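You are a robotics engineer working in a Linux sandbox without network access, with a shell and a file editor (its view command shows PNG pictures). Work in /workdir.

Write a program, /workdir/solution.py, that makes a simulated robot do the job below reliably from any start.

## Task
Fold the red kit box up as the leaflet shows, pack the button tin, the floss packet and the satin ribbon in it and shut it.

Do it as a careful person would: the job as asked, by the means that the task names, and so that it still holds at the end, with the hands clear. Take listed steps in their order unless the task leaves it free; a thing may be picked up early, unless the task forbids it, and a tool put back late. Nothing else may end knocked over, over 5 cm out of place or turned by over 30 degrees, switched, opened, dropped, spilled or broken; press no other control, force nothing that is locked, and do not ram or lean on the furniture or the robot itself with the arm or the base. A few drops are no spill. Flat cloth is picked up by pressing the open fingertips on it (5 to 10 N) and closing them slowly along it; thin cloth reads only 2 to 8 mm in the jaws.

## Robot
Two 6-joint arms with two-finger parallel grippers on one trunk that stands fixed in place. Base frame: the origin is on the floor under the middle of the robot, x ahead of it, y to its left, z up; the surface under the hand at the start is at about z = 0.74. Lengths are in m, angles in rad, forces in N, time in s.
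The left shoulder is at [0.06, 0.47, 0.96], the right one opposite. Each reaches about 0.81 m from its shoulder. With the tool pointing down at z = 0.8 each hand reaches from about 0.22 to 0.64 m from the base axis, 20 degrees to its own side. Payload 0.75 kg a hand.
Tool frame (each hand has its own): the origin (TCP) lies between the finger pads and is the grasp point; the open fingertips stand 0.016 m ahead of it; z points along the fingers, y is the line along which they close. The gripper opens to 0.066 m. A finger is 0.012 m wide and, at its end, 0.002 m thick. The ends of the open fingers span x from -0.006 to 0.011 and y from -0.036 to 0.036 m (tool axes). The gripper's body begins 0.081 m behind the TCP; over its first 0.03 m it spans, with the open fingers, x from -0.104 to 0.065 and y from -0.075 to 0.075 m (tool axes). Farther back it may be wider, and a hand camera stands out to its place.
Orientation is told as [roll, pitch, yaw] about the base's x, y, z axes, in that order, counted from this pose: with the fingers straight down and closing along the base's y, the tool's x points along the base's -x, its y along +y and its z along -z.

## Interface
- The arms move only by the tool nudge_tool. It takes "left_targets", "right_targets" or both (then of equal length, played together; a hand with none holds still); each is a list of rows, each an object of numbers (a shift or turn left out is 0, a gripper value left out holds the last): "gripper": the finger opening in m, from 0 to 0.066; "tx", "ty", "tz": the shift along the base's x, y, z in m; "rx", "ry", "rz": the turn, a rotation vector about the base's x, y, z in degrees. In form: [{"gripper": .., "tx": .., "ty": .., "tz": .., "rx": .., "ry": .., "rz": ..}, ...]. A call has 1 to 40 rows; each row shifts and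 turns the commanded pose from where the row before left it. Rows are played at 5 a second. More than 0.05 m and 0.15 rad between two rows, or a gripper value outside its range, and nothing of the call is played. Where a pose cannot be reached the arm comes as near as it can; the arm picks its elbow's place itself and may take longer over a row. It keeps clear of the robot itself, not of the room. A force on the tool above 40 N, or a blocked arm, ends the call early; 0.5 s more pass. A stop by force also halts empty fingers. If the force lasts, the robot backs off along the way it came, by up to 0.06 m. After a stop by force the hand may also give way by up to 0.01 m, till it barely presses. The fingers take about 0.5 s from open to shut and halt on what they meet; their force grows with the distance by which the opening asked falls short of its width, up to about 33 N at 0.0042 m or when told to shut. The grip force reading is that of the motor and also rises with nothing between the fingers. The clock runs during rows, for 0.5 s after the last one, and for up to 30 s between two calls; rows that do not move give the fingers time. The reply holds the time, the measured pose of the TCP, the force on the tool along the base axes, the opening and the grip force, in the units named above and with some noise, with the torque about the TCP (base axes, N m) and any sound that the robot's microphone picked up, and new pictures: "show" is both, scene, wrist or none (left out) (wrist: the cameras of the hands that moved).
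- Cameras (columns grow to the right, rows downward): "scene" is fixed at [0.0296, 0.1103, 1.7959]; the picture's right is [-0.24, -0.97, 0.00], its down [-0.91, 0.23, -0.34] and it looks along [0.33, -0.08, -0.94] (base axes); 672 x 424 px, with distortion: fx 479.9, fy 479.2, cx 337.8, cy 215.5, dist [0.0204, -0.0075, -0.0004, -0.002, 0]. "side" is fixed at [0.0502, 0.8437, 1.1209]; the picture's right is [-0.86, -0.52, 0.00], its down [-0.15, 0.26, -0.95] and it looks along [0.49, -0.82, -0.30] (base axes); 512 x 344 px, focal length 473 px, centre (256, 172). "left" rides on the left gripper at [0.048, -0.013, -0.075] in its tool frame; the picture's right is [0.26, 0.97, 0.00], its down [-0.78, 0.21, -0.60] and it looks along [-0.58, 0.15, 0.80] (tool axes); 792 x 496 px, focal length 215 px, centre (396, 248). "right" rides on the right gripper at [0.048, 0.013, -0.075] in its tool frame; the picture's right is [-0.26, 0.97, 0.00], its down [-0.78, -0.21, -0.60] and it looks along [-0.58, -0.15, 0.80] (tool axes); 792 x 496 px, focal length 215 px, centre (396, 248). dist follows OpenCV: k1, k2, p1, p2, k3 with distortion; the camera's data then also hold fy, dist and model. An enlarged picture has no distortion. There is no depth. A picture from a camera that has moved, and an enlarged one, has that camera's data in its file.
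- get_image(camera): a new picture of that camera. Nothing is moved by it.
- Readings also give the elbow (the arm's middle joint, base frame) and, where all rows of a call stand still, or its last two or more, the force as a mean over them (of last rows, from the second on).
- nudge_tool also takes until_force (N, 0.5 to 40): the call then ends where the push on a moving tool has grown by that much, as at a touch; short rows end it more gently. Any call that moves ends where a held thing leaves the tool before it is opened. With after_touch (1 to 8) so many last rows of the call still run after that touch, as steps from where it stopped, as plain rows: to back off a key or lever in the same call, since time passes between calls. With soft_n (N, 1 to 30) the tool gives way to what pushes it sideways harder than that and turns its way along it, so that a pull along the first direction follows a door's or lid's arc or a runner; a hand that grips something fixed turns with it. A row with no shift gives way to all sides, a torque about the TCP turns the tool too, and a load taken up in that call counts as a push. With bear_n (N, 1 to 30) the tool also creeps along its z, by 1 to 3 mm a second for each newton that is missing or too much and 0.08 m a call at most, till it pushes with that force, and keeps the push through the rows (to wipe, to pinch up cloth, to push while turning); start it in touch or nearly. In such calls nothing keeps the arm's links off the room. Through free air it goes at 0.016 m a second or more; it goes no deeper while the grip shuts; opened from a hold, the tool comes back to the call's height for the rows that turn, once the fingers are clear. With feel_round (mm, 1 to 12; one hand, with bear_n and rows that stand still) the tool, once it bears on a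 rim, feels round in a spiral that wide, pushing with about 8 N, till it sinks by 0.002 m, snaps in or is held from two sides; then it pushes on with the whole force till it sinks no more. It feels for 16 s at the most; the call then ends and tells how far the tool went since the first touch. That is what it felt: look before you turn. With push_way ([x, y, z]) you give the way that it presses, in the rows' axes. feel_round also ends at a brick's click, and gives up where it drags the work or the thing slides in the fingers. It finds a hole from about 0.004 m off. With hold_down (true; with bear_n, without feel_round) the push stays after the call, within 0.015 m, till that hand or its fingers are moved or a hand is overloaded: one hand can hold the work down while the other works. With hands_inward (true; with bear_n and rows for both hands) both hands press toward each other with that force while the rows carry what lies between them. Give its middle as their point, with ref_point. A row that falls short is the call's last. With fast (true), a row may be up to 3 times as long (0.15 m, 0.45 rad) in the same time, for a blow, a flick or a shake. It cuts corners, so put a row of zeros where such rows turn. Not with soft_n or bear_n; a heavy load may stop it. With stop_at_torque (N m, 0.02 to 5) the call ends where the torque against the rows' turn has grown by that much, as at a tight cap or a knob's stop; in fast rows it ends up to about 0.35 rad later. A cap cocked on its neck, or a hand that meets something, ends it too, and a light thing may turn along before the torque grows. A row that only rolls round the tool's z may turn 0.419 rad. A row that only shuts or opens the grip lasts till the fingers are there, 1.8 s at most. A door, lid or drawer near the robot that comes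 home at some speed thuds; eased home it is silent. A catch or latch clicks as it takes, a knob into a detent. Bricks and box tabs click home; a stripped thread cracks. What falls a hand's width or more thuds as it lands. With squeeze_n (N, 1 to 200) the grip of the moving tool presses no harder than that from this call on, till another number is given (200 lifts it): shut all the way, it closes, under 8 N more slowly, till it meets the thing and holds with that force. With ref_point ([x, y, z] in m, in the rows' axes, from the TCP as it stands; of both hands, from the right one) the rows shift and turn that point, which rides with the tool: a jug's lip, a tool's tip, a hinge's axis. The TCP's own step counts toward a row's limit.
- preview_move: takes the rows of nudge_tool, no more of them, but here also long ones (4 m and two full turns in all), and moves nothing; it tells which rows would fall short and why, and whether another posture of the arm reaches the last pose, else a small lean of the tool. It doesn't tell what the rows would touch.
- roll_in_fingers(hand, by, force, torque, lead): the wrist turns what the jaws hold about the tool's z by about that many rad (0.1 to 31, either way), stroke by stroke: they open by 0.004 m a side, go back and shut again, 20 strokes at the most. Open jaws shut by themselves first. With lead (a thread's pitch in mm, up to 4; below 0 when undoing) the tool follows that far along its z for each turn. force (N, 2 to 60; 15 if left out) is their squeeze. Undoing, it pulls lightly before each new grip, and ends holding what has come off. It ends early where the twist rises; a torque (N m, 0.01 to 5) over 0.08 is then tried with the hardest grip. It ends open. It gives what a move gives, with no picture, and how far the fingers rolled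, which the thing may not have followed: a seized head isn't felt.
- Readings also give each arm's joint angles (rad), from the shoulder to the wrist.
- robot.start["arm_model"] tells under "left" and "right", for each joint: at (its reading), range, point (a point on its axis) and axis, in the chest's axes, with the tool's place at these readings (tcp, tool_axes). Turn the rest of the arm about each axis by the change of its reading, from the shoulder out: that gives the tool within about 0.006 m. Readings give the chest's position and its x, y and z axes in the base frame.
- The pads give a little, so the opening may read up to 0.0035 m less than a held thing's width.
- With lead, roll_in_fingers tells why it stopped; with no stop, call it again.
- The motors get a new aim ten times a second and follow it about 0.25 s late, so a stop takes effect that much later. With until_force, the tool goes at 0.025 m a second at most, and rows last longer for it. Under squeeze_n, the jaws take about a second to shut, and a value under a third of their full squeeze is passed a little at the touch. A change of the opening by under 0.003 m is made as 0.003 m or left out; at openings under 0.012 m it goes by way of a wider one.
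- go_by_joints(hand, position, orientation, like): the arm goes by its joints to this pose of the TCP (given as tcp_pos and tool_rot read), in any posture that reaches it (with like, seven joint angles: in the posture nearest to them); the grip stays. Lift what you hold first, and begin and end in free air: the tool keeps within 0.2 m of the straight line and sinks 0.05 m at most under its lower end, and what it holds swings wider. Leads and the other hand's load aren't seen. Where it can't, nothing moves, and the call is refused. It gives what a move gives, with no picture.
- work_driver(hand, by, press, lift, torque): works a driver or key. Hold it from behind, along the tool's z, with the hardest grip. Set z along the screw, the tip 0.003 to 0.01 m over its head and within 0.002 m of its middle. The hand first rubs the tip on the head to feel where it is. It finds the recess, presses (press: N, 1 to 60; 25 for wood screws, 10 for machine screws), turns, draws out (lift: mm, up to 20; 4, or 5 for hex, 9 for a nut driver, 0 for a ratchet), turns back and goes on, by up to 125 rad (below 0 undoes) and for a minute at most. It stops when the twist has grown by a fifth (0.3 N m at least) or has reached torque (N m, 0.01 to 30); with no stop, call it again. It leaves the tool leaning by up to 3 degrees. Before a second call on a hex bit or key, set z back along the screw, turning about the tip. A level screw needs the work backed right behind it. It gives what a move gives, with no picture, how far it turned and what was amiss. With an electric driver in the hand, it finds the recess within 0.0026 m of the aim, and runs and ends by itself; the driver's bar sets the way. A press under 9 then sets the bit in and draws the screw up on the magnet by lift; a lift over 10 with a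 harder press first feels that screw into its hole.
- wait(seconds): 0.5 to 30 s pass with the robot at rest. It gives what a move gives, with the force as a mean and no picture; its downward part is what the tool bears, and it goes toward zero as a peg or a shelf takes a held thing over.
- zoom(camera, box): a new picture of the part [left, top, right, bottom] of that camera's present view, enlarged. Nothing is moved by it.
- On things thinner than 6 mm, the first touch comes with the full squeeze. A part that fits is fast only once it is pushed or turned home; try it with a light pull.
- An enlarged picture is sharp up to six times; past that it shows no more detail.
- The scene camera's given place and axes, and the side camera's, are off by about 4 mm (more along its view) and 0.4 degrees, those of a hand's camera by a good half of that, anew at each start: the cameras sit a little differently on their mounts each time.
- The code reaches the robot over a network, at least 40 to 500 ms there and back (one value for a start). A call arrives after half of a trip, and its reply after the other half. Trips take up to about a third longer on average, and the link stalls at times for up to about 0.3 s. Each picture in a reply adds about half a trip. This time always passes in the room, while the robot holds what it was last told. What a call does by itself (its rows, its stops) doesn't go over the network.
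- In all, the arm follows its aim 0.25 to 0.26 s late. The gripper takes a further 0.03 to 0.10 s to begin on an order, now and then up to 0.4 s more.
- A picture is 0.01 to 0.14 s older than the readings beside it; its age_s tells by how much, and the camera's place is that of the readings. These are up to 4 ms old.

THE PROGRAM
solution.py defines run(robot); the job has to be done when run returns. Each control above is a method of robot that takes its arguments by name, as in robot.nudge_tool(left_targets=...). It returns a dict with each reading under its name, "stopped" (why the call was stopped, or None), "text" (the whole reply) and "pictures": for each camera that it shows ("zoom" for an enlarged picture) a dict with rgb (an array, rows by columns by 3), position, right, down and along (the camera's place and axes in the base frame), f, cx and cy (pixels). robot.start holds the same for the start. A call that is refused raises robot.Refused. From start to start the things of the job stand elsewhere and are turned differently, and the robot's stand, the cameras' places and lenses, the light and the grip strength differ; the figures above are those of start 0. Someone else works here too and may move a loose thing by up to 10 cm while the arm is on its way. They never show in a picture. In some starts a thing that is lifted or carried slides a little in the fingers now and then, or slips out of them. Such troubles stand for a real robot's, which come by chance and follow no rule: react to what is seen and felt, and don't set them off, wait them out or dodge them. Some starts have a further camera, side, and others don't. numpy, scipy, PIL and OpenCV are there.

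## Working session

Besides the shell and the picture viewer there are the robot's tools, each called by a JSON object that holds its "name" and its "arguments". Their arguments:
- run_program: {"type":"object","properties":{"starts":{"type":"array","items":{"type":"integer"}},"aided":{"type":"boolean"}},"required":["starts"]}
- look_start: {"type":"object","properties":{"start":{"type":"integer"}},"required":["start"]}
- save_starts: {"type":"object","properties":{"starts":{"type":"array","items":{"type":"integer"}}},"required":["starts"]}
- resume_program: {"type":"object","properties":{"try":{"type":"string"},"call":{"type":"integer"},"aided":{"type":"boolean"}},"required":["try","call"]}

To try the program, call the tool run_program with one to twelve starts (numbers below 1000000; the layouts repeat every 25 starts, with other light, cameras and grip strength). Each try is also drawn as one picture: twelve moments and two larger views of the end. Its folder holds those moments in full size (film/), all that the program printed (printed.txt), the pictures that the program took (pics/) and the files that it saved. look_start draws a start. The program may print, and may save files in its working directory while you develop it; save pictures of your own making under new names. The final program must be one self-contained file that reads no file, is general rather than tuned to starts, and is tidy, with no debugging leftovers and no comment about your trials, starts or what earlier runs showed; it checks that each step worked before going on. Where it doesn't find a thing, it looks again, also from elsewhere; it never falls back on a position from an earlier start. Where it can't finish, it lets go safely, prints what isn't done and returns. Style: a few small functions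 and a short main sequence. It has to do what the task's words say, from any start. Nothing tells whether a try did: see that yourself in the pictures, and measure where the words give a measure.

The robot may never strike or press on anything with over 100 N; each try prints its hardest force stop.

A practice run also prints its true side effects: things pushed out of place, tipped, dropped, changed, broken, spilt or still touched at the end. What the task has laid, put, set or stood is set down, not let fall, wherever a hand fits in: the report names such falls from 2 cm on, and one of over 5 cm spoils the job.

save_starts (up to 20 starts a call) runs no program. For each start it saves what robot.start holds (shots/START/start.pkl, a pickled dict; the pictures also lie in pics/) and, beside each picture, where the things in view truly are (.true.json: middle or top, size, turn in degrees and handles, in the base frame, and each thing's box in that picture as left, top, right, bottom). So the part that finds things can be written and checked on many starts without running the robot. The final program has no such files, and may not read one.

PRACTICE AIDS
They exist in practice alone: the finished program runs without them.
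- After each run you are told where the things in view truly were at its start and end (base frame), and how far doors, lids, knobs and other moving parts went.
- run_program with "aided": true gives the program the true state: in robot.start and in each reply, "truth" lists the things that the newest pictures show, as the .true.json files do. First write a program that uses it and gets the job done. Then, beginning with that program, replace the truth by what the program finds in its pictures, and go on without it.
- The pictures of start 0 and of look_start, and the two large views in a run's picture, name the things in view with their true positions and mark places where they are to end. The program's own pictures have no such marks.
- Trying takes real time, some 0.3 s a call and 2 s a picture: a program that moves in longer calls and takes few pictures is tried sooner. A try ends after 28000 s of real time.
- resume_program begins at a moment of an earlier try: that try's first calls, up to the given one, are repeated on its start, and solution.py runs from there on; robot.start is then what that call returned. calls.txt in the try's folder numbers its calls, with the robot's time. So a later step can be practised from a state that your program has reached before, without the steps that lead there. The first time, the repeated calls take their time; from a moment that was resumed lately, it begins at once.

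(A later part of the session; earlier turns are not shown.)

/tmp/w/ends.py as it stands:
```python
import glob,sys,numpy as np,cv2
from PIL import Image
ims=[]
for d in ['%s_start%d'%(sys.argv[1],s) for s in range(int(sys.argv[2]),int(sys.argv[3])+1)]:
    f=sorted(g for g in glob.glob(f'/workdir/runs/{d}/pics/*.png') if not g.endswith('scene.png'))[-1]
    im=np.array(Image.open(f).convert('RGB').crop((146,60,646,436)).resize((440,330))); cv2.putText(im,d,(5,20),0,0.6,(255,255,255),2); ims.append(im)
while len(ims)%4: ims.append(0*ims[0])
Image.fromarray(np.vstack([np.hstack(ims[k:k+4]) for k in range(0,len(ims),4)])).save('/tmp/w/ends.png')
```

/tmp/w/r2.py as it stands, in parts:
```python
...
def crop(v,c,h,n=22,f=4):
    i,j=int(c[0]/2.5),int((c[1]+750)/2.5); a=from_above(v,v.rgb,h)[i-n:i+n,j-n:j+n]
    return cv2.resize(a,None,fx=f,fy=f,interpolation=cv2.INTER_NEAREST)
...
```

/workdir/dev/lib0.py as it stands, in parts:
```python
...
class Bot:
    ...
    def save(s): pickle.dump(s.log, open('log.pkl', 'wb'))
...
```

```bash
cd /workdir; cmp solution.py dev/solution_103_clean.py && echo same; python3 /tmp/w/ends.py 103 223 234; ls runs/103_start223/pics | grep png | tail -40; cat runs/103_start223/printed.txt | tail -20; cat runs/103_start230/printed.txt | tail -20
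```

```text
same
366_right.png
367_scene.png
375_left.png
376_scene.png
380_right.png
385_right.png
390_right.png
397_right.png
398_scene.png
403_right.png
409_right.png
410_scene.png
418_left.png
419_scene.png
423_right.png
435_right.png
443_right.png
447_left.png
449_left.png
452_scene.png
455_left.png
457_left.png
461_left.png
462_left.png
467_left.png
470_left.png
472_left.png
476_left.png
477_left.png
482_left.png
486_right.png
488_right.png
493_right.png
494_right.png
499_right.png
502_scene.png
505_scene.png
508_left.png
526_left.png
527_left.png
The box is folded, packed and shut.
Trouble: stopped in row 6 (left hand): the held thing left the tool; the commanded pose is now the measured one
The box is folded, packed and shut.
```

View /tmp/w/ends.png

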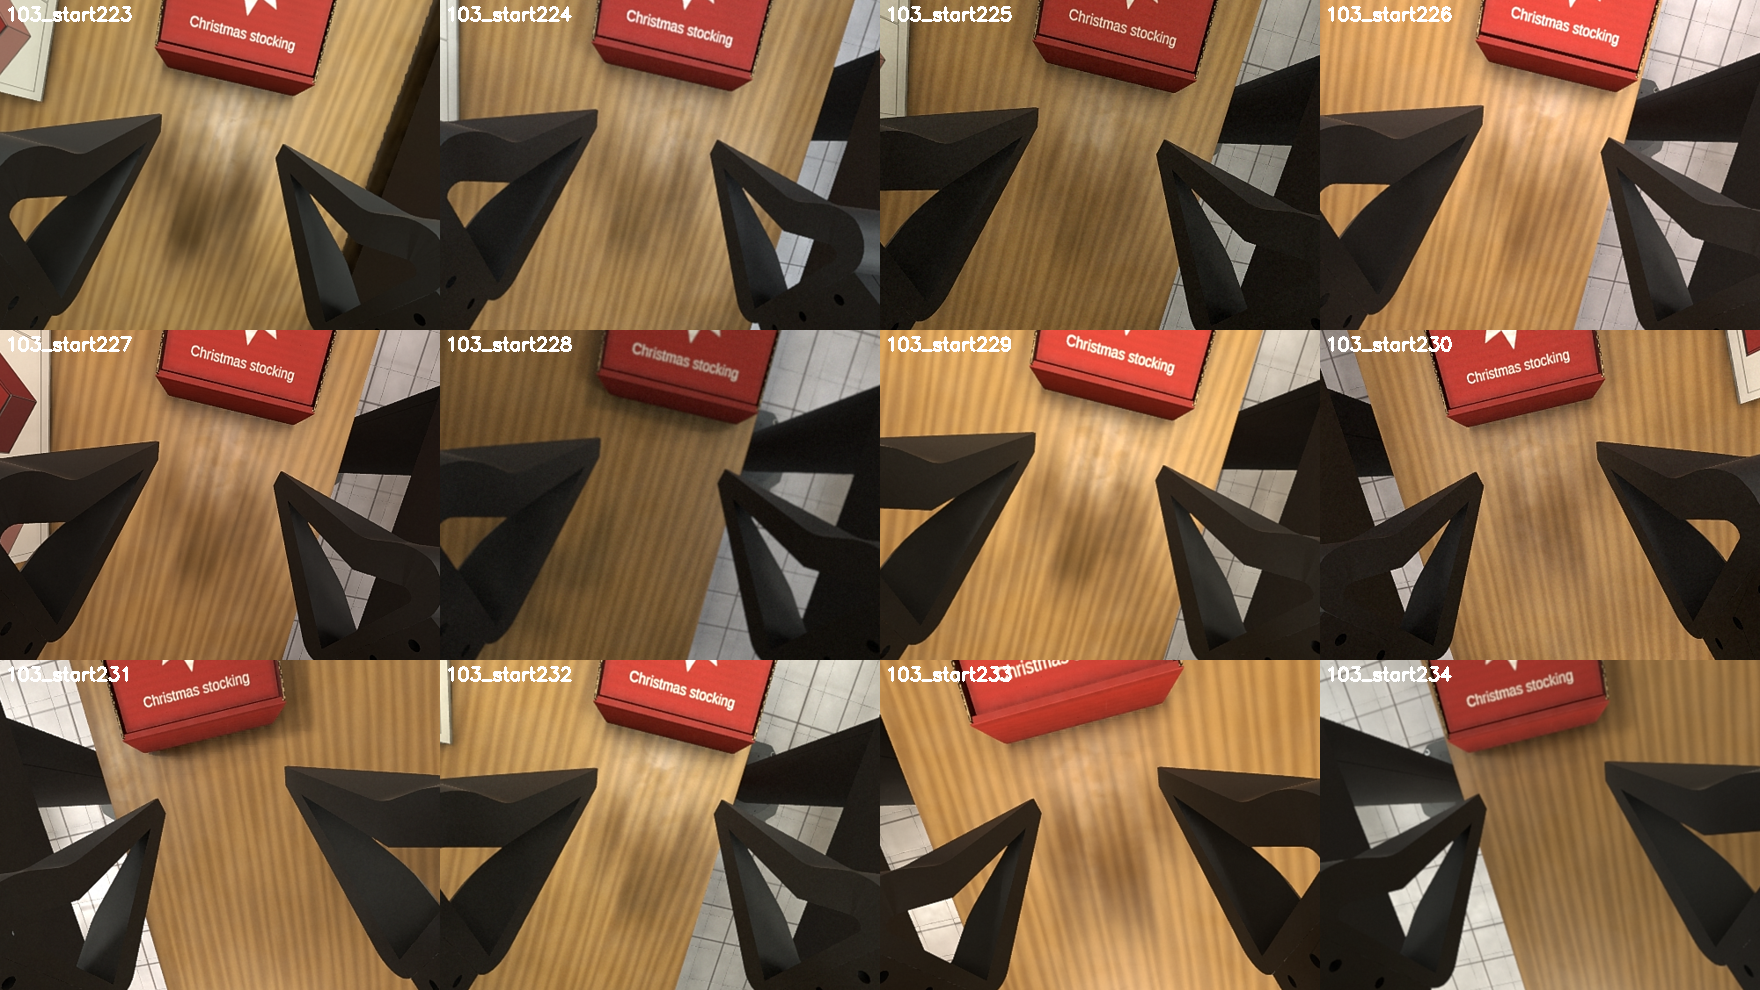

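```bash
cd /workdir; cat /tmp/w/sheet.py; python3 /tmp/w/sheet.py 103_start223 499_right 502_scene 505_scene 508_left; cp /tmp/w/sheet.png /tmp/w/sheet223.png; ls runs/103_start233 runs/103_start233/film; ls runs/103_start233/pics | grep png | tail -6; grep -n "left the tool" runs/103_start230/calls.txt | cut -c1-300
```

```text
import sys,numpy as np,cv2
from PIL import Image
d=sys.argv[1]; ims=[]
for n in sys.argv[2:]:
    im=np.array(Image.open(f'/workdir/runs/{d}/pics/{n}.png').convert('RGB').crop((146,0,646,376)).resize((440,330))); cv2.putText(im,n,(5,20),0,0.6,(255,255,255),2); ims.append(im)
while len(ims)%4: ims.append(0*ims[0])
Image.fromarray(np.vstack([np.hstack(ims[k:k+4]) for k in range(0,len(ims),4)])).save('/tmp/w/sheet.png')
runs/103_start233:
calls.txt
film
film.png
pics
printed.txt
solution.py

runs/103_start233/film:
00_0s.png
01_51s.png
02_110s.png
03_166s.png
04_326s.png
05_491s.png
06_602s.png
07_701s.png
08_887s.png
09_1033s.png
10_1253s.png
11_1360s.png
506_scene.png
509_right.png
527_right.png
528_right.png
534_right.png
535_right.png
```

View /tmp/w/sheet223.png

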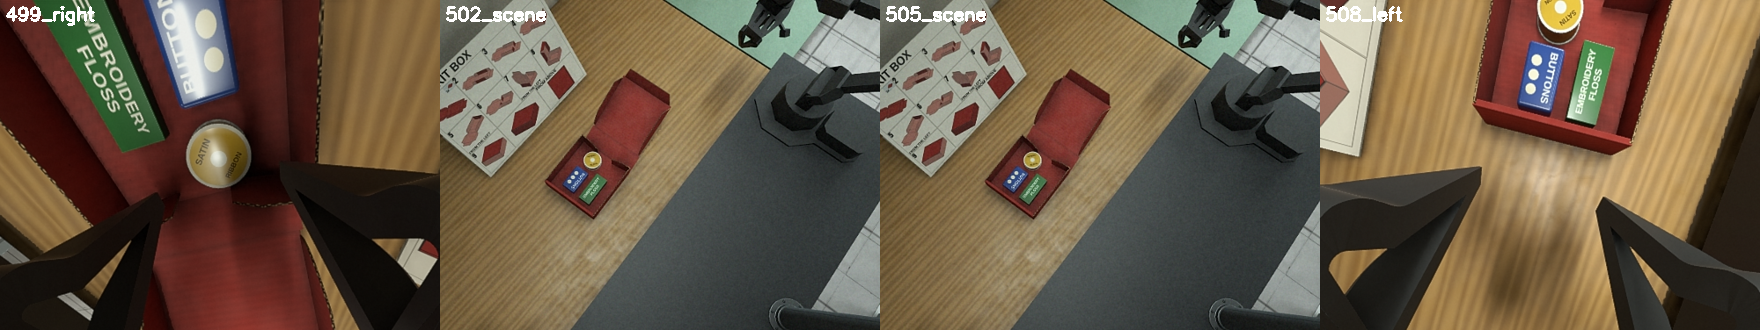

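```bash
cd /workdir; python3 /tmp/w/sheet.py 103_start233 527_right 528_right 534_right 535_right; head -c 600 runs/103_start230/calls.txt; echo; grep -n -i "stop\|held" runs/103_start230/calls.txt | cut -c1-200 | head -40
```

```text
1 2.3 s nudge_tool
2 4.7 s nudge_tool
3 4.8 s get_image
4 8.4 s nudge_tool
5 8.4 s get_image
6 12.8 s nudge_tool
7 12.9 s get_image
8 16.2 s nudge_tool
9 16.2 s get_image
10 20.9 s nudge_tool
11 21.1 s get_image
12 25.8 s nudge_tool
13 25.9 s get_image
14 30.0 s nudge_tool
15 34.2 s nudge_tool
16 34.3 s get_image
17 39.1 s nudge_tool
18 39.2 s get_image
19 42.5 s nudge_tool
20 42.6 s get_image
21 47.4 s nudge_tool
22 47.5 s get_image
23 52.4 s nudge_tool
24 52.5 s get_image
25 58.1 s nudge_tool
26 58.5 s get_image
27 58.7 s get_image
28 58.9 s get_image
29 61.4 s nudge_tool
30 62.6 s nudge_too
```

View /tmp/w/sheet.png

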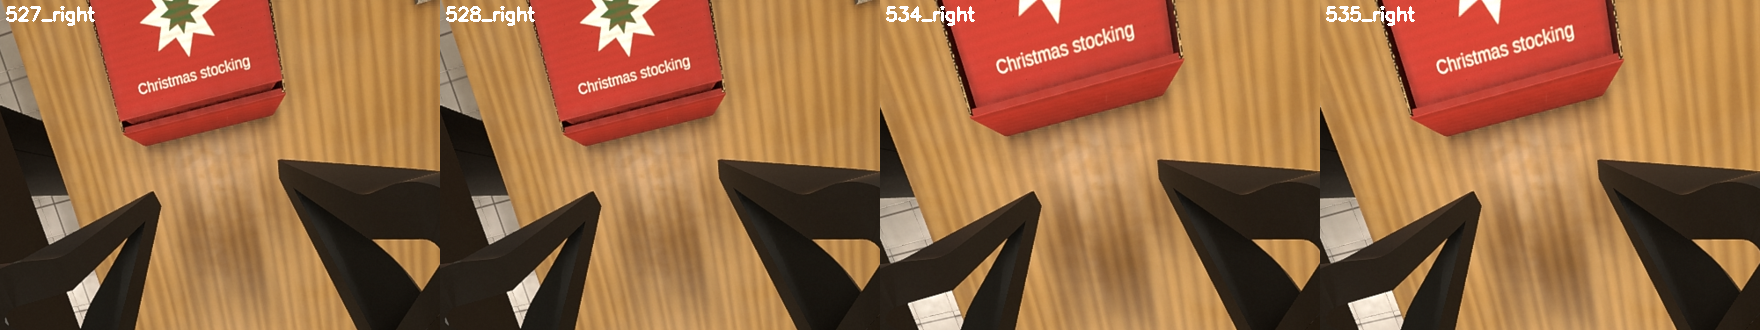

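View /workdir/runs/103_start233/film.png

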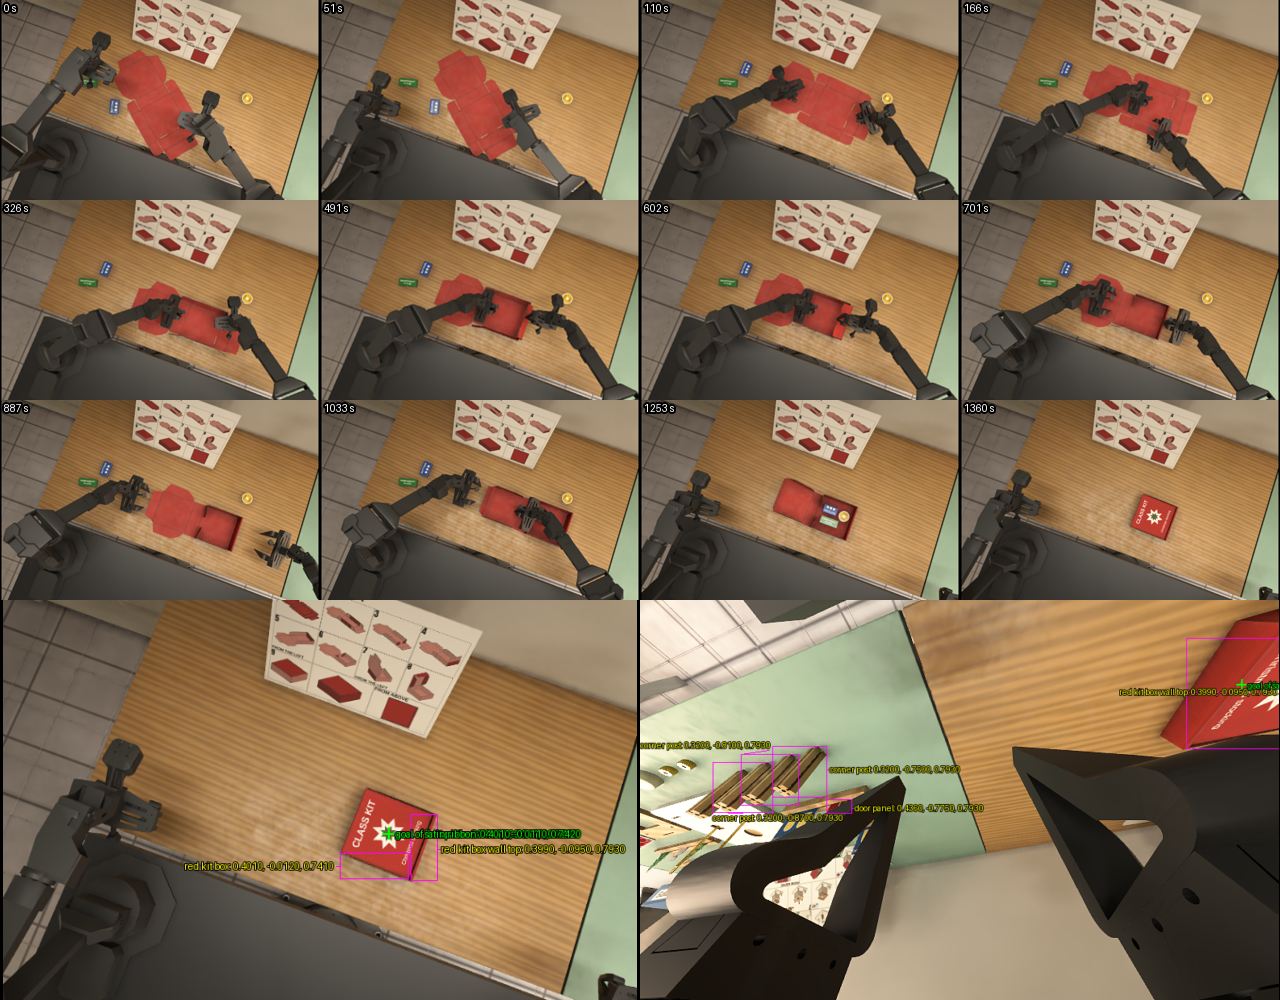

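```bash
cd /workdir; ls src; wc -l src/*; cat /tmp/w/ed.py; cat src/h_*.py src/m_*.py
```

```text
a_geom.py
b_arm.py
c_box.py
d_vision.py
e_job.py
f_fold.py
g_pack.py
h_shut.py
y_main.py
   70 src/a_geom.py
  205 src/b_arm.py
  101 src/c_box.py
  354 src/d_vision.py
  178 src/e_job.py
  480 src/f_fold.py
  302 src/g_pack.py
   86 src/h_shut.py
  101 src/y_main.py
 1877 total
def sub(f, old, new, count=1):
    f='/workdir/src/'+f if not f.startswith('/') else f
    s=open(f).read(); assert s.count(old)>=1,(f,old); open(f,'w').write(s.replace(old,new,count))
def between(f, start, stop, new):
    f='/workdir/src/'+f if not f.startswith('/') else f
    s=open(f).read(); a=s.index(start); z=s.index(stop,a) if stop else len(s); open(f,'w').write(s[:a]+new+s[z:])
A,B,C,D,E,F,G,H,M='a_geom.py b_arm.py c_box.py d_vision.py e_job.py f_fold.py g_pack.py h_shut.py y_main.py'.split()


# ---------------------------------------------------------------- shutting

def across_hinge(box, lid):
    """Pose and opening with one fingertip on the upright back wall and the other on the lid."""
    box = box.folded({"back": 90, "lid": lid})
    return spanning(box, box.spot("lid", 0, 50, -CARD / 2), box.spot("back", 0, 38, -CARD / 2))


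def lower_lid(job, start, stop):
    follow(job.rear, [across_hinge(job.box, a) for a in np.arange(start, stop + 1, 2)])


def tuck_flap(job):
    """Bend the flap in, and keep it so till its edge is down behind the front wall."""
    arm, box, R = job.front, job.box, job.box.axes((0, 52), Y)

    def at(y, z):
        return pose(carry(box.frame, (0, y, z)) - fingertip(R, SHUT), R)

    arm.go(pose(box.way(35 * Y)) @ arm.goal, at(128, 112), at(84, 98), at(70, 92), at(63, 86))
    tips, lids = np.linspace((63, 86), (70, 66), 14), np.linspace(68, 83, 14)
    play({arm: sum((arm.step(arm.solve(at(*tip))) for tip in tips), []),
          job.rear: sum((job.rear.step(job.rear.solve(across_hinge(box, a)[0])) for a in lids), [])})
    arm.go(at(120, 95))


def bring_lid_over(job):
    """One hand brings the lid over, while the other keeps the box from sliding away and tucks the flap in."""
    arm, backstop = job.rear, touching(job.box, "front", 0, 40, job.box.axes((0, 45), Y), SHUT)
    job.fly(job.front, pose(job.box.way(15 * Y)) @ backstop, SHUT)
    job.front.go(backstop)
    behind = pose(job.box.way(-14 * Y)) @ across_hinge(job.box, 14)[0]
    if job.box.angles["back"] < 65:
        raise_back_wall(job)
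        arm.go(pose(job.box.way(-14 * Y)) @ arm.goal)
        follow(arm, [(behind, OPEN)])
    else:
        job.fly(arm, pose(job.box.way(-40 * Y)) @ behind, OPEN)
    job.box.angles.update(back=84, lid=57, flap=90)
    lower_lid(job, 14, 68)
    tuck_flap(job)
    lower_lid(job, 83, 93)
    job.robot.wait(seconds=15)
    arm.go(*(pose(job.box.way(step)) @ arm.goal for step in ((0, -15, 15), (0, -100, 90))))
    job.robot.wait(seconds=5)


def lid_gap(job):
    """By how many degrees the lid is seen to stand open."""
    survey(job, job.front, "back", "lid", doubt=6)
    return 180 - job.box.angles["back"] - job.box.angles["lid"]


def contents_show(job):
    view = job.view(job.front)
    return any(find_item(view, name) is not None for name in (TIN, FLOSS))


def check_contents(job):
    """Pack again whatever is seen to lie outside the box."""
    for arm in job.arms:
        park(arm)
    view = job.scene()
    for name in ITEMS:
        sight(job, view, name)
        pack(job, name)


def shut(job):
    if job.box.angles["lid"] < 30:
        check_contents(job)
        park(job.rear)
        survey(job, job.front)
        bring_lid_over(job)
    for attempt in range(5):
        park(job.rear)
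        gap = lid_gap(job)
        if gap > 10 or contents_show(job):
            bring_lid_over(job)
        elif gap > 4:
            press(job, job.front, (0, 62, 52), job.box.axes((0, 20), Y), -10 * Z)
        else:
            return
    raise Trouble("the lid doesn't stay shut")cat: 'src/m_*.py': No such file or directory
```

```bash
cd /workdir; python3 - <<'E'
from PIL import Image
a=Image.open('runs/103_start233/pics/535_right.png').convert('RGB').crop((170,0,520,200)).resize((875,500),Image.LANCZOS)
b=Image.open('runs/103_start233/film/11_1360s.png').convert('RGB'); print(b.size)
w,h=b.size
b=b.crop((int(w*.5),int(h*.42),int(w*.72),int(h*.76))).resize((520,500),Image.LANCZOS)
c=Image.new('RGB',(1395,500)); c.paste(a,(0,0)); c.paste(b,(875,0)); c.save('/tmp/w/z233.png')
E
```

```text
(640, 400)
```

View /tmp/w/z233.png

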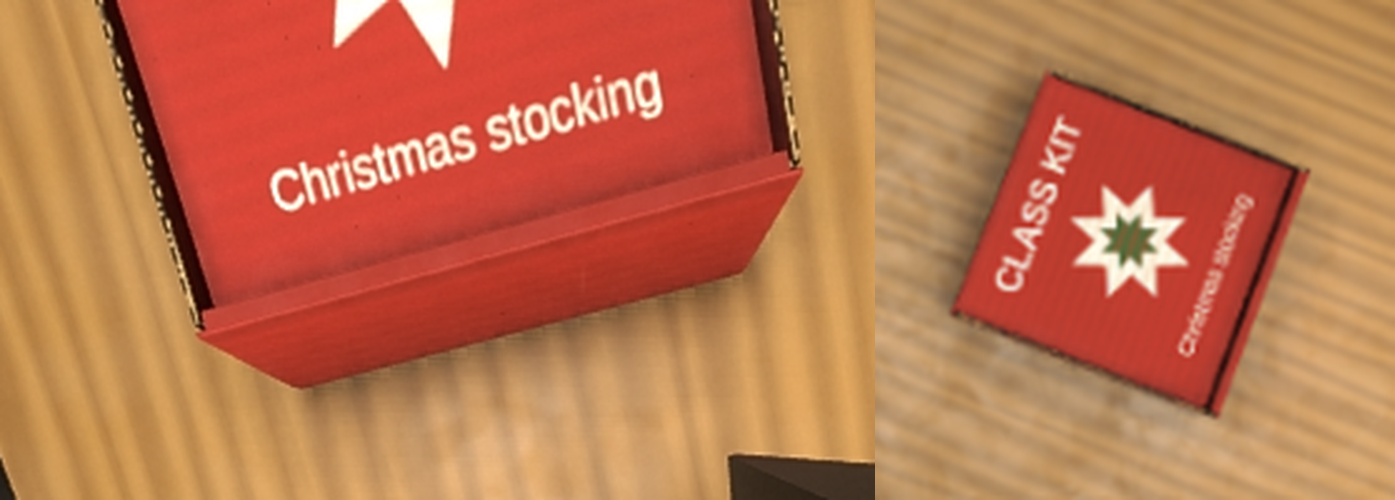

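```bash
cd /workdir; cat src/e_job.py src/y_main.py; grep -n "^def press" -A22 src/f_fold.py; cat dev/mk.py; ls -t dev | head -30
```

```text
# ------------------------------------------------- looking and calibrating

class Job:
    """The robot's two arms and what is known of the box and the items."""

    def __init__(self, robot):
        self.robot = robot
        self.arms = left, right = [Arm(robot, "left"), Arm(robot, "right")]
        left.other, right.other = right, left
        self.box, self.items, self.laid_in, self.obstacles = None, {}, set(), None
        self.calibrated, self.scene_error = False, np.eye(4)

    @property
    def side(self):
        """+1 if the box's front wall faces the left arm, -1 if it faces the right one."""
        return round(np.linalg.det(self.box.frame))

    @property
    def front(self):
        return self.arms[self.side < 0]

    @property
    def rear(self):
        return self.arms[self.side > 0]

    def headroom(self, arm):
        """The height of all that stands up from the box in this hand's way; the lid is in the rear hand's alone."""
        return np.clip(self.box.top, 30, 110 if arm is self.front else 250)

    def fly(self, arm, T, opening=None):
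        arm.fly(T, opening, self.headroom(arm) + 45)

    def picture(self, camera):
        return View(self.robot.get_image(camera=camera)["pictures"][camera])

    def scene(self):
        view = self.picture("scene")
        view.camera = inv(self.scene_error) @ view.camera
        return view

    def view(self, arm):
        view = self.picture(arm.name)
        view.camera = true_camera(arm, arm.joints, view.camera, arm.zero, arm.mount)
        return view


def true_camera(arm, joints, told, zero, mount):
    return arm.forward(joints + zero) @ mount @ inv(arm.forward(joints)) @ told


def let_up(arm):
    if arm.load.any():
        arm.send(arm.bear(0 * Z) + arm.rows(arm.toward(raised(arm.goal, 20)), 50))


def park(arm):
    let_up(arm)
    arm.fly(pose((270, 470 * arm.side, TABLE + 240), tool_axes(Z - 0.2 * X, X)), OPEN, height=220)


def search(job, what, find):
    """Look for something with the scene camera, and then with each hand from several lookouts."""
    for arm in job.arms:
        park(arm)
    found = find(job.scene())
    for arm in job.arms:
        for y, facing in [(400, 1), (200, 1), (340, -1), (450, -1)]:
            if found is None:
                behind = facing * arm.side * Y
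                arm.fly(pose((440, y * arm.side, TABLE + 230), tool_axes(Z + 0.5 * behind, behind)), height=230)
                found = find(job.view(arm))
                park(arm)
    if found is None:
        raise Trouble(f"can't find {what}")
    return found


def adjust(job, shots):
    """Find the joints' zeros, the cameras' mounts and the blank's place that explain all shots."""
    box, arm_sigma = job.box, [0.01, 0.006, 0.006, 0.035, 0.035, 0.035, 2.5, 2.5, 2.5, 0.3, 0.3, 0.3]
    sigma, play_in_joints = np.r_[arm_sigma, arm_sigma, 30, 30, 5], np.diag(np.repeat([0.3, 0.1], 3) ** 2)

    def misfit(x):
        errors = []
        for arm, joints, told, from_box, covariance in shots:
            own = x[:12] if arm.side > 0 else x[12:24]
            held = true_camera(arm, joints, told, own[:6], twist(own[6:])) @ PIVOT
            error = inv(shifted(box, x[24:]).frame @ from_box @ PIVOT) @ held
            errors += [*inv(np.linalg.cholesky(covariance + play_in_joints))
                       @ np.r_[error[:3, 3], rotation_between(pose(), error)]]
        return np.r_[errors, x / sigma]

    fit = least_squares(misfit, 0 * sigma, x_scale=sigma)
    for arm, own in zip(job.arms, fit.x[:24].reshape(2, 12)):
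        arm.zero, arm.mount = own[:6], twist(own[6:])
    job.box = shifted(box, fit.x[24:])
    return abs(fit.fun[:-len(sigma)]).max()


def shoot_blank(job, arm):
    """See the flat blank from several sides; yields the readings with the camera's pose as the blank shows it."""
    flip, middle = np.array([1, arm.side, 1]), job.box.spot("back", 0, 0)[1] * Y
    for place, back, bulge in [((410, 150), (-0.2, 0.1, 1), X), ((400, 80), (-0.45, 0.3, 1), -Y),
                               ((400, 140), (0.2, -0.1, 1), -X - Y), ((420, 110), (-0.3, -0.25, 1), X - Y),
                               ((420, 70), (0.1, 0.5, 1), X + Y)]:
        poses = [pose((*place, TABLE + 120) * flip + share * middle, tool_axes(back * flip, bulge * flip))
                 for share in (0.8, 0.6, 0.4, 0.2, 0)]
        arm.fly(next(filter(arm.reaches, poses), poses[-1]), OPEN)
        view = job.picture(arm.name)
        told = view.camera
        view.camera = true_camera(arm, arm.joints, told, arm.zero, arm.mount)
        covariance = fit_camera(view, job.box)
        if agreement(view, job.box) > 0.7:
            yield arm, arm.joints, told, inv(job.box.frame) @ view.camera, covariance
    park(arm)


def agreeing_shots(job, arm, earlier):
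    """One hand's shots of the blank, without those that don't fit in with the rest."""
    shots = ()
    for shot in shoot_blank(job, arm):
        shots += (shot,)
        adjust(job, earlier + shots)
    while len(shots) >= 3:
        if adjust(job, earlier + shots) < 4:
            return shots
        shots = min(combinations(shots, len(shots) - 1), key=lambda fewer: adjust(job, earlier + fewer))
    raise Trouble("the views of the blank don't agree")


def calibrate(job):
    """Find the blank, and learn from it where the hands and the cameras truly are."""
    for arm in job.arms:
        arm.zero, arm.mount = np.zeros(6), np.eye(4)
    blanks = [Box(lying_at(430, 0, 0, side)) for side in (1, -1)]
    job.box = search(job, "the blank", lambda view: find_box(view, blanks))
    shots = ()
    for arm in job.arms:
        shots += agreeing_shots(job, arm, shots)
    job.scene_error = refine(job.scene(), job.box, 10, ()).frame @ inv(job.box.frame)
    job.obstacles = far_obstacles(job.scene())
    job.calibrated = True


def look(job, arm, *creases, doubt=3, least_agreement=0.4):
    """Measure the box's place and these creases with a hand's camera."""
    view = job.view(arm)

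    def merit(box):
        surprise = sum(abs(box.angles[name] - job.box.angles[name]) for name in creases)
        return likeness(view, box) - 0.3 * surprise + 200 * can_rest(box, creases)

    box = max((refine(view, shape, doubt, creases) for shape in scan(view, job.box, creases)), key=merit)
    if agreement(view, box) < least_agreement:
        raise Trouble("the box isn't where it should be")
    job.box = box


def end_of(job, arm):
    """Mirrors box coordinates so that y points to this arm's end of the box."""
    return np.array([1, 1 if arm is job.front else -1, 1])


def stand_by(job, arm, out):
    """Hold a hand over its end of the box, or as near there as it reaches, with its camera on the box."""
    end, height = end_of(job, arm), max(110, job.headroom(arm) + 50)
    poses = [pose(carry(job.box.frame, (x, out, height) * end), job.box.axes((-5, lean) * end[:2], Y * end))
             for x, lean in product((0, 40, -40, 80, -80, -120), (28, 16, 40))]
    let_up(arm)
    job.fly(arm, next(filter(arm.reaches, poses), poses[0]), OPEN)


def survey(job, arm, *creases, doubt=3):
    on_lid = any("lid" == PANELS[name][0] or name == "back" for name in creases)
    stand_by(job, arm, 360 if on_lid and arm is job.rear else 170)
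    look(job, arm, *creases, doubt=doubt)


# ----------------------------------------------------------- the whole job

# Each step, with the place of the base (x, and y toward the front wall) at which the hands can do it.
STEPS = [
    ("find the blank", None, calibrate),
    ("fold the near side", (447, 0), partial(fold_side, end="near")),
    ("fold the far side", (375, 62), partial(fold_side, end="far")),
    ("turn the front ears in", (375, 62), fold_front_ears),
    ("fold the front wall", (391, -25), fold_front_wall),
    ("fold the inner wall", (391, -25), fold_inner_wall),
    ("stand the front wall up", (391, -25), stand_front_wall),
    ("lock the front wall", (391, -25), lock_front_wall),
    ("turn the far back ear in", (391, -25), partial(fold_back_ear, end="far")),
    ("turn the near back ear in", (420, 0), partial(fold_back_ear, end="near")),
    ("fold the back wall", (385, 85), fold_back_wall),
    ("fold the far wing", (390, 130), partial(fold_wing, end="far")),
    ("fold the near wing", (430, 170), partial(fold_wing, end="near")),
    ("fold the lid's flap", (430, 170), fold_lid_flap),
    ("stand the lid up", (392, 0), stand_lid),
    *(("pack the " + name, None, partial(pack, name=name)) for name in ITEMS),
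    ("shut the box", None, shut),
]


def bring(job, place, tolerance):
    """See to it that the items are out of the way and the box lies at this place."""
    target, ends = lying_at(place[0], place[1] * job.side, 0, job.side), [(0, 80, 0), (0, -220, 0)]
    for attempt in range(4):
        clear_table(job)
        if norm(carry(target, ends) - carry(job.box.frame, ends), axis=1).max() < tolerance:
            return
        slide(job, target)
        tolerance = 14
    raise Trouble("the box doesn't slide")


def let_go(job):
    """Put back what a hand carries, and take both hands away."""
    for arm in job.arms:
        arm.forget_unsent()
    for arm in sorted(job.arms, key=lambda arm: norm(arm.load)):
        if arm.taken_at is not None and arm.grip(SHUT, ITEM_SQUEEZE) > 20:
            job.fly(arm, arm.taken_at)
            release(arm)
        arm.taken_at = None
        let_up(arm)
        arm.grip(min(OPEN, arm.opening + 12))
        arm.send(arm.rows(arm.toward(arm.goal @ pose(-25 * Z)), 50))
        park(arm)
        arm.take_up_slack(1)


def find_again(job):
    lids = [(34, 0), (84, 57), (90, 90)] if job.box.angles["back"] > 10 else [(0, 0)]
    shapes = [job.box.folded({"back": back, "lid": lid}) for back, lid in lids]
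    job.box = search(job, "the box", lambda view: find_box(view, shapes))


def start_afresh(job):
    """Let go and see where the box lies. While the front wall hangs loose, only the flat lid can tell."""
    let_go(job)
    if job.calibrated and job.box.front_hangs_loose:
        find_again(job)
        survey(job, job.rear, "flap", doubt=12)
        survey(job, job.front, "front", "inner")
    elif job.calibrated:
        try:
            survey(job, job.front, doubt=8)
        except Trouble:
            find_again(job)
            survey(job, job.front, doubt=12)


def persist(job, place, step):
    """Do a step; where it goes wrong, let go, look afresh and try again. False if it never works."""
    for attempt in range(5):
        try:
            if attempt:
                start_afresh(job)
            if place:
                bring(job, place, tolerance=14 if attempt < 2 else 4)
            step(job)
            return True
        except (Trouble, job.robot.Refused) as trouble:
            print("Trouble:", trouble)
    return False


def run(robot):
    job = Job(robot)
    for number, (_, place, step) in enumerate(STEPS):
        if not persist(job, place, step):
            print("Not done:", ", ".join(title for title, _, _ in STEPS[number:]))
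            break
    else:
        fallen = [f"The {name} fell in and wasn't set down." for name in ITEMS if name not in job.laid_in]
        print("The box is folded, packed and shut.", *fallen)
    with suppress(Trouble, robot.Refused):
        let_go(job)
32:def press(job, arm, spot, R, load):
33-    """Set the shut fingers on a spot of the box and keep pushing."""
34-    T = pose(carry(job.box.frame, spot) - fingertip(R, SHUT, toward=[-Z]), R)
35-    let_up(arm)
36-    job.fly(arm, raised(T, 15), SHUT)
37-    arm.send(arm.move(T) + arm.bear(load))
38-
39-
40-def hold(job, arm, y, brace=np.zeros(3), lean=28):
41-    """Hold the box down on the table, braced against a push."""
42-    end = end_of(job, arm)
43-    press(job, arm, (0, y, CARD / 2), job.box.axes((0, lean) * end[:2], Y * end), brace - 25 * Z)
44-
45-
46-def spread_for(name):
47-    """The opening that keeps the idle finger off the card, and the gripper off its neighbours."""
48-    return OPEN if PANELS[name][1][0] else 40
49-
50-
51-def at_edge(job, name, along, R, radius, angle=0, above=0):
52-    """The pose with a fingertip on the level of a panel's outer face, at this distance from its crease."""
53-    flat = Box(job.box.frame)
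54-    outward = flat.way(PANELS[name][1])
"""mk.py script.py [snapname try...]: build solution.py for a dev run"""
import sys,glob,pickle,base64
s=''.join(open(f).read() for f in sorted(glob.glob('/workdir/src/[a-y]_*.py')))+open('/workdir/dev/harness.py').read()
res=[]
for t in sys.argv[3:]:
    d=glob.glob(f'/workdir/runs/{t}*')[0]; snaps,_,calls=pickle.load(open(d+'/dev.pkl','rb')); n,blob=snaps[sys.argv[2]]
    q=[r['left_joint angles']+r['right_joint angles'] for k,_,_,r in calls if k<=n and 'left_joint angles' in r][-1]
    res.append((q,n,base64.b64encode(blob).decode())); print('resume',d.split('/')[-1],'call',n)
s+=f'RESUME = {res!r}\nFROM = {(sys.argv+[None])[2]!r}\n'+open(sys.argv[1]).read()
compile(s,'solution.py','exec'); open('/workdir/solution.py','w').write(s)
src_103
solution_103_clean.py
harness.py
drop2.py
src_099
solution_099_clean.py
pinch.py
src_091
solution_091_clean.py
roll.py
src_089
jam3.py
jam2.py
jam.py
src_083
solution_083_clean.py
src_082
relock.py
order.py
src_079
solution_079_clean.py
solution_078_clean.py
afresh.py
solution_074_clean.py
solution_073_clean.py
r72.py
r71.py
drop.py
solution_067_clean.py
r65.py
```

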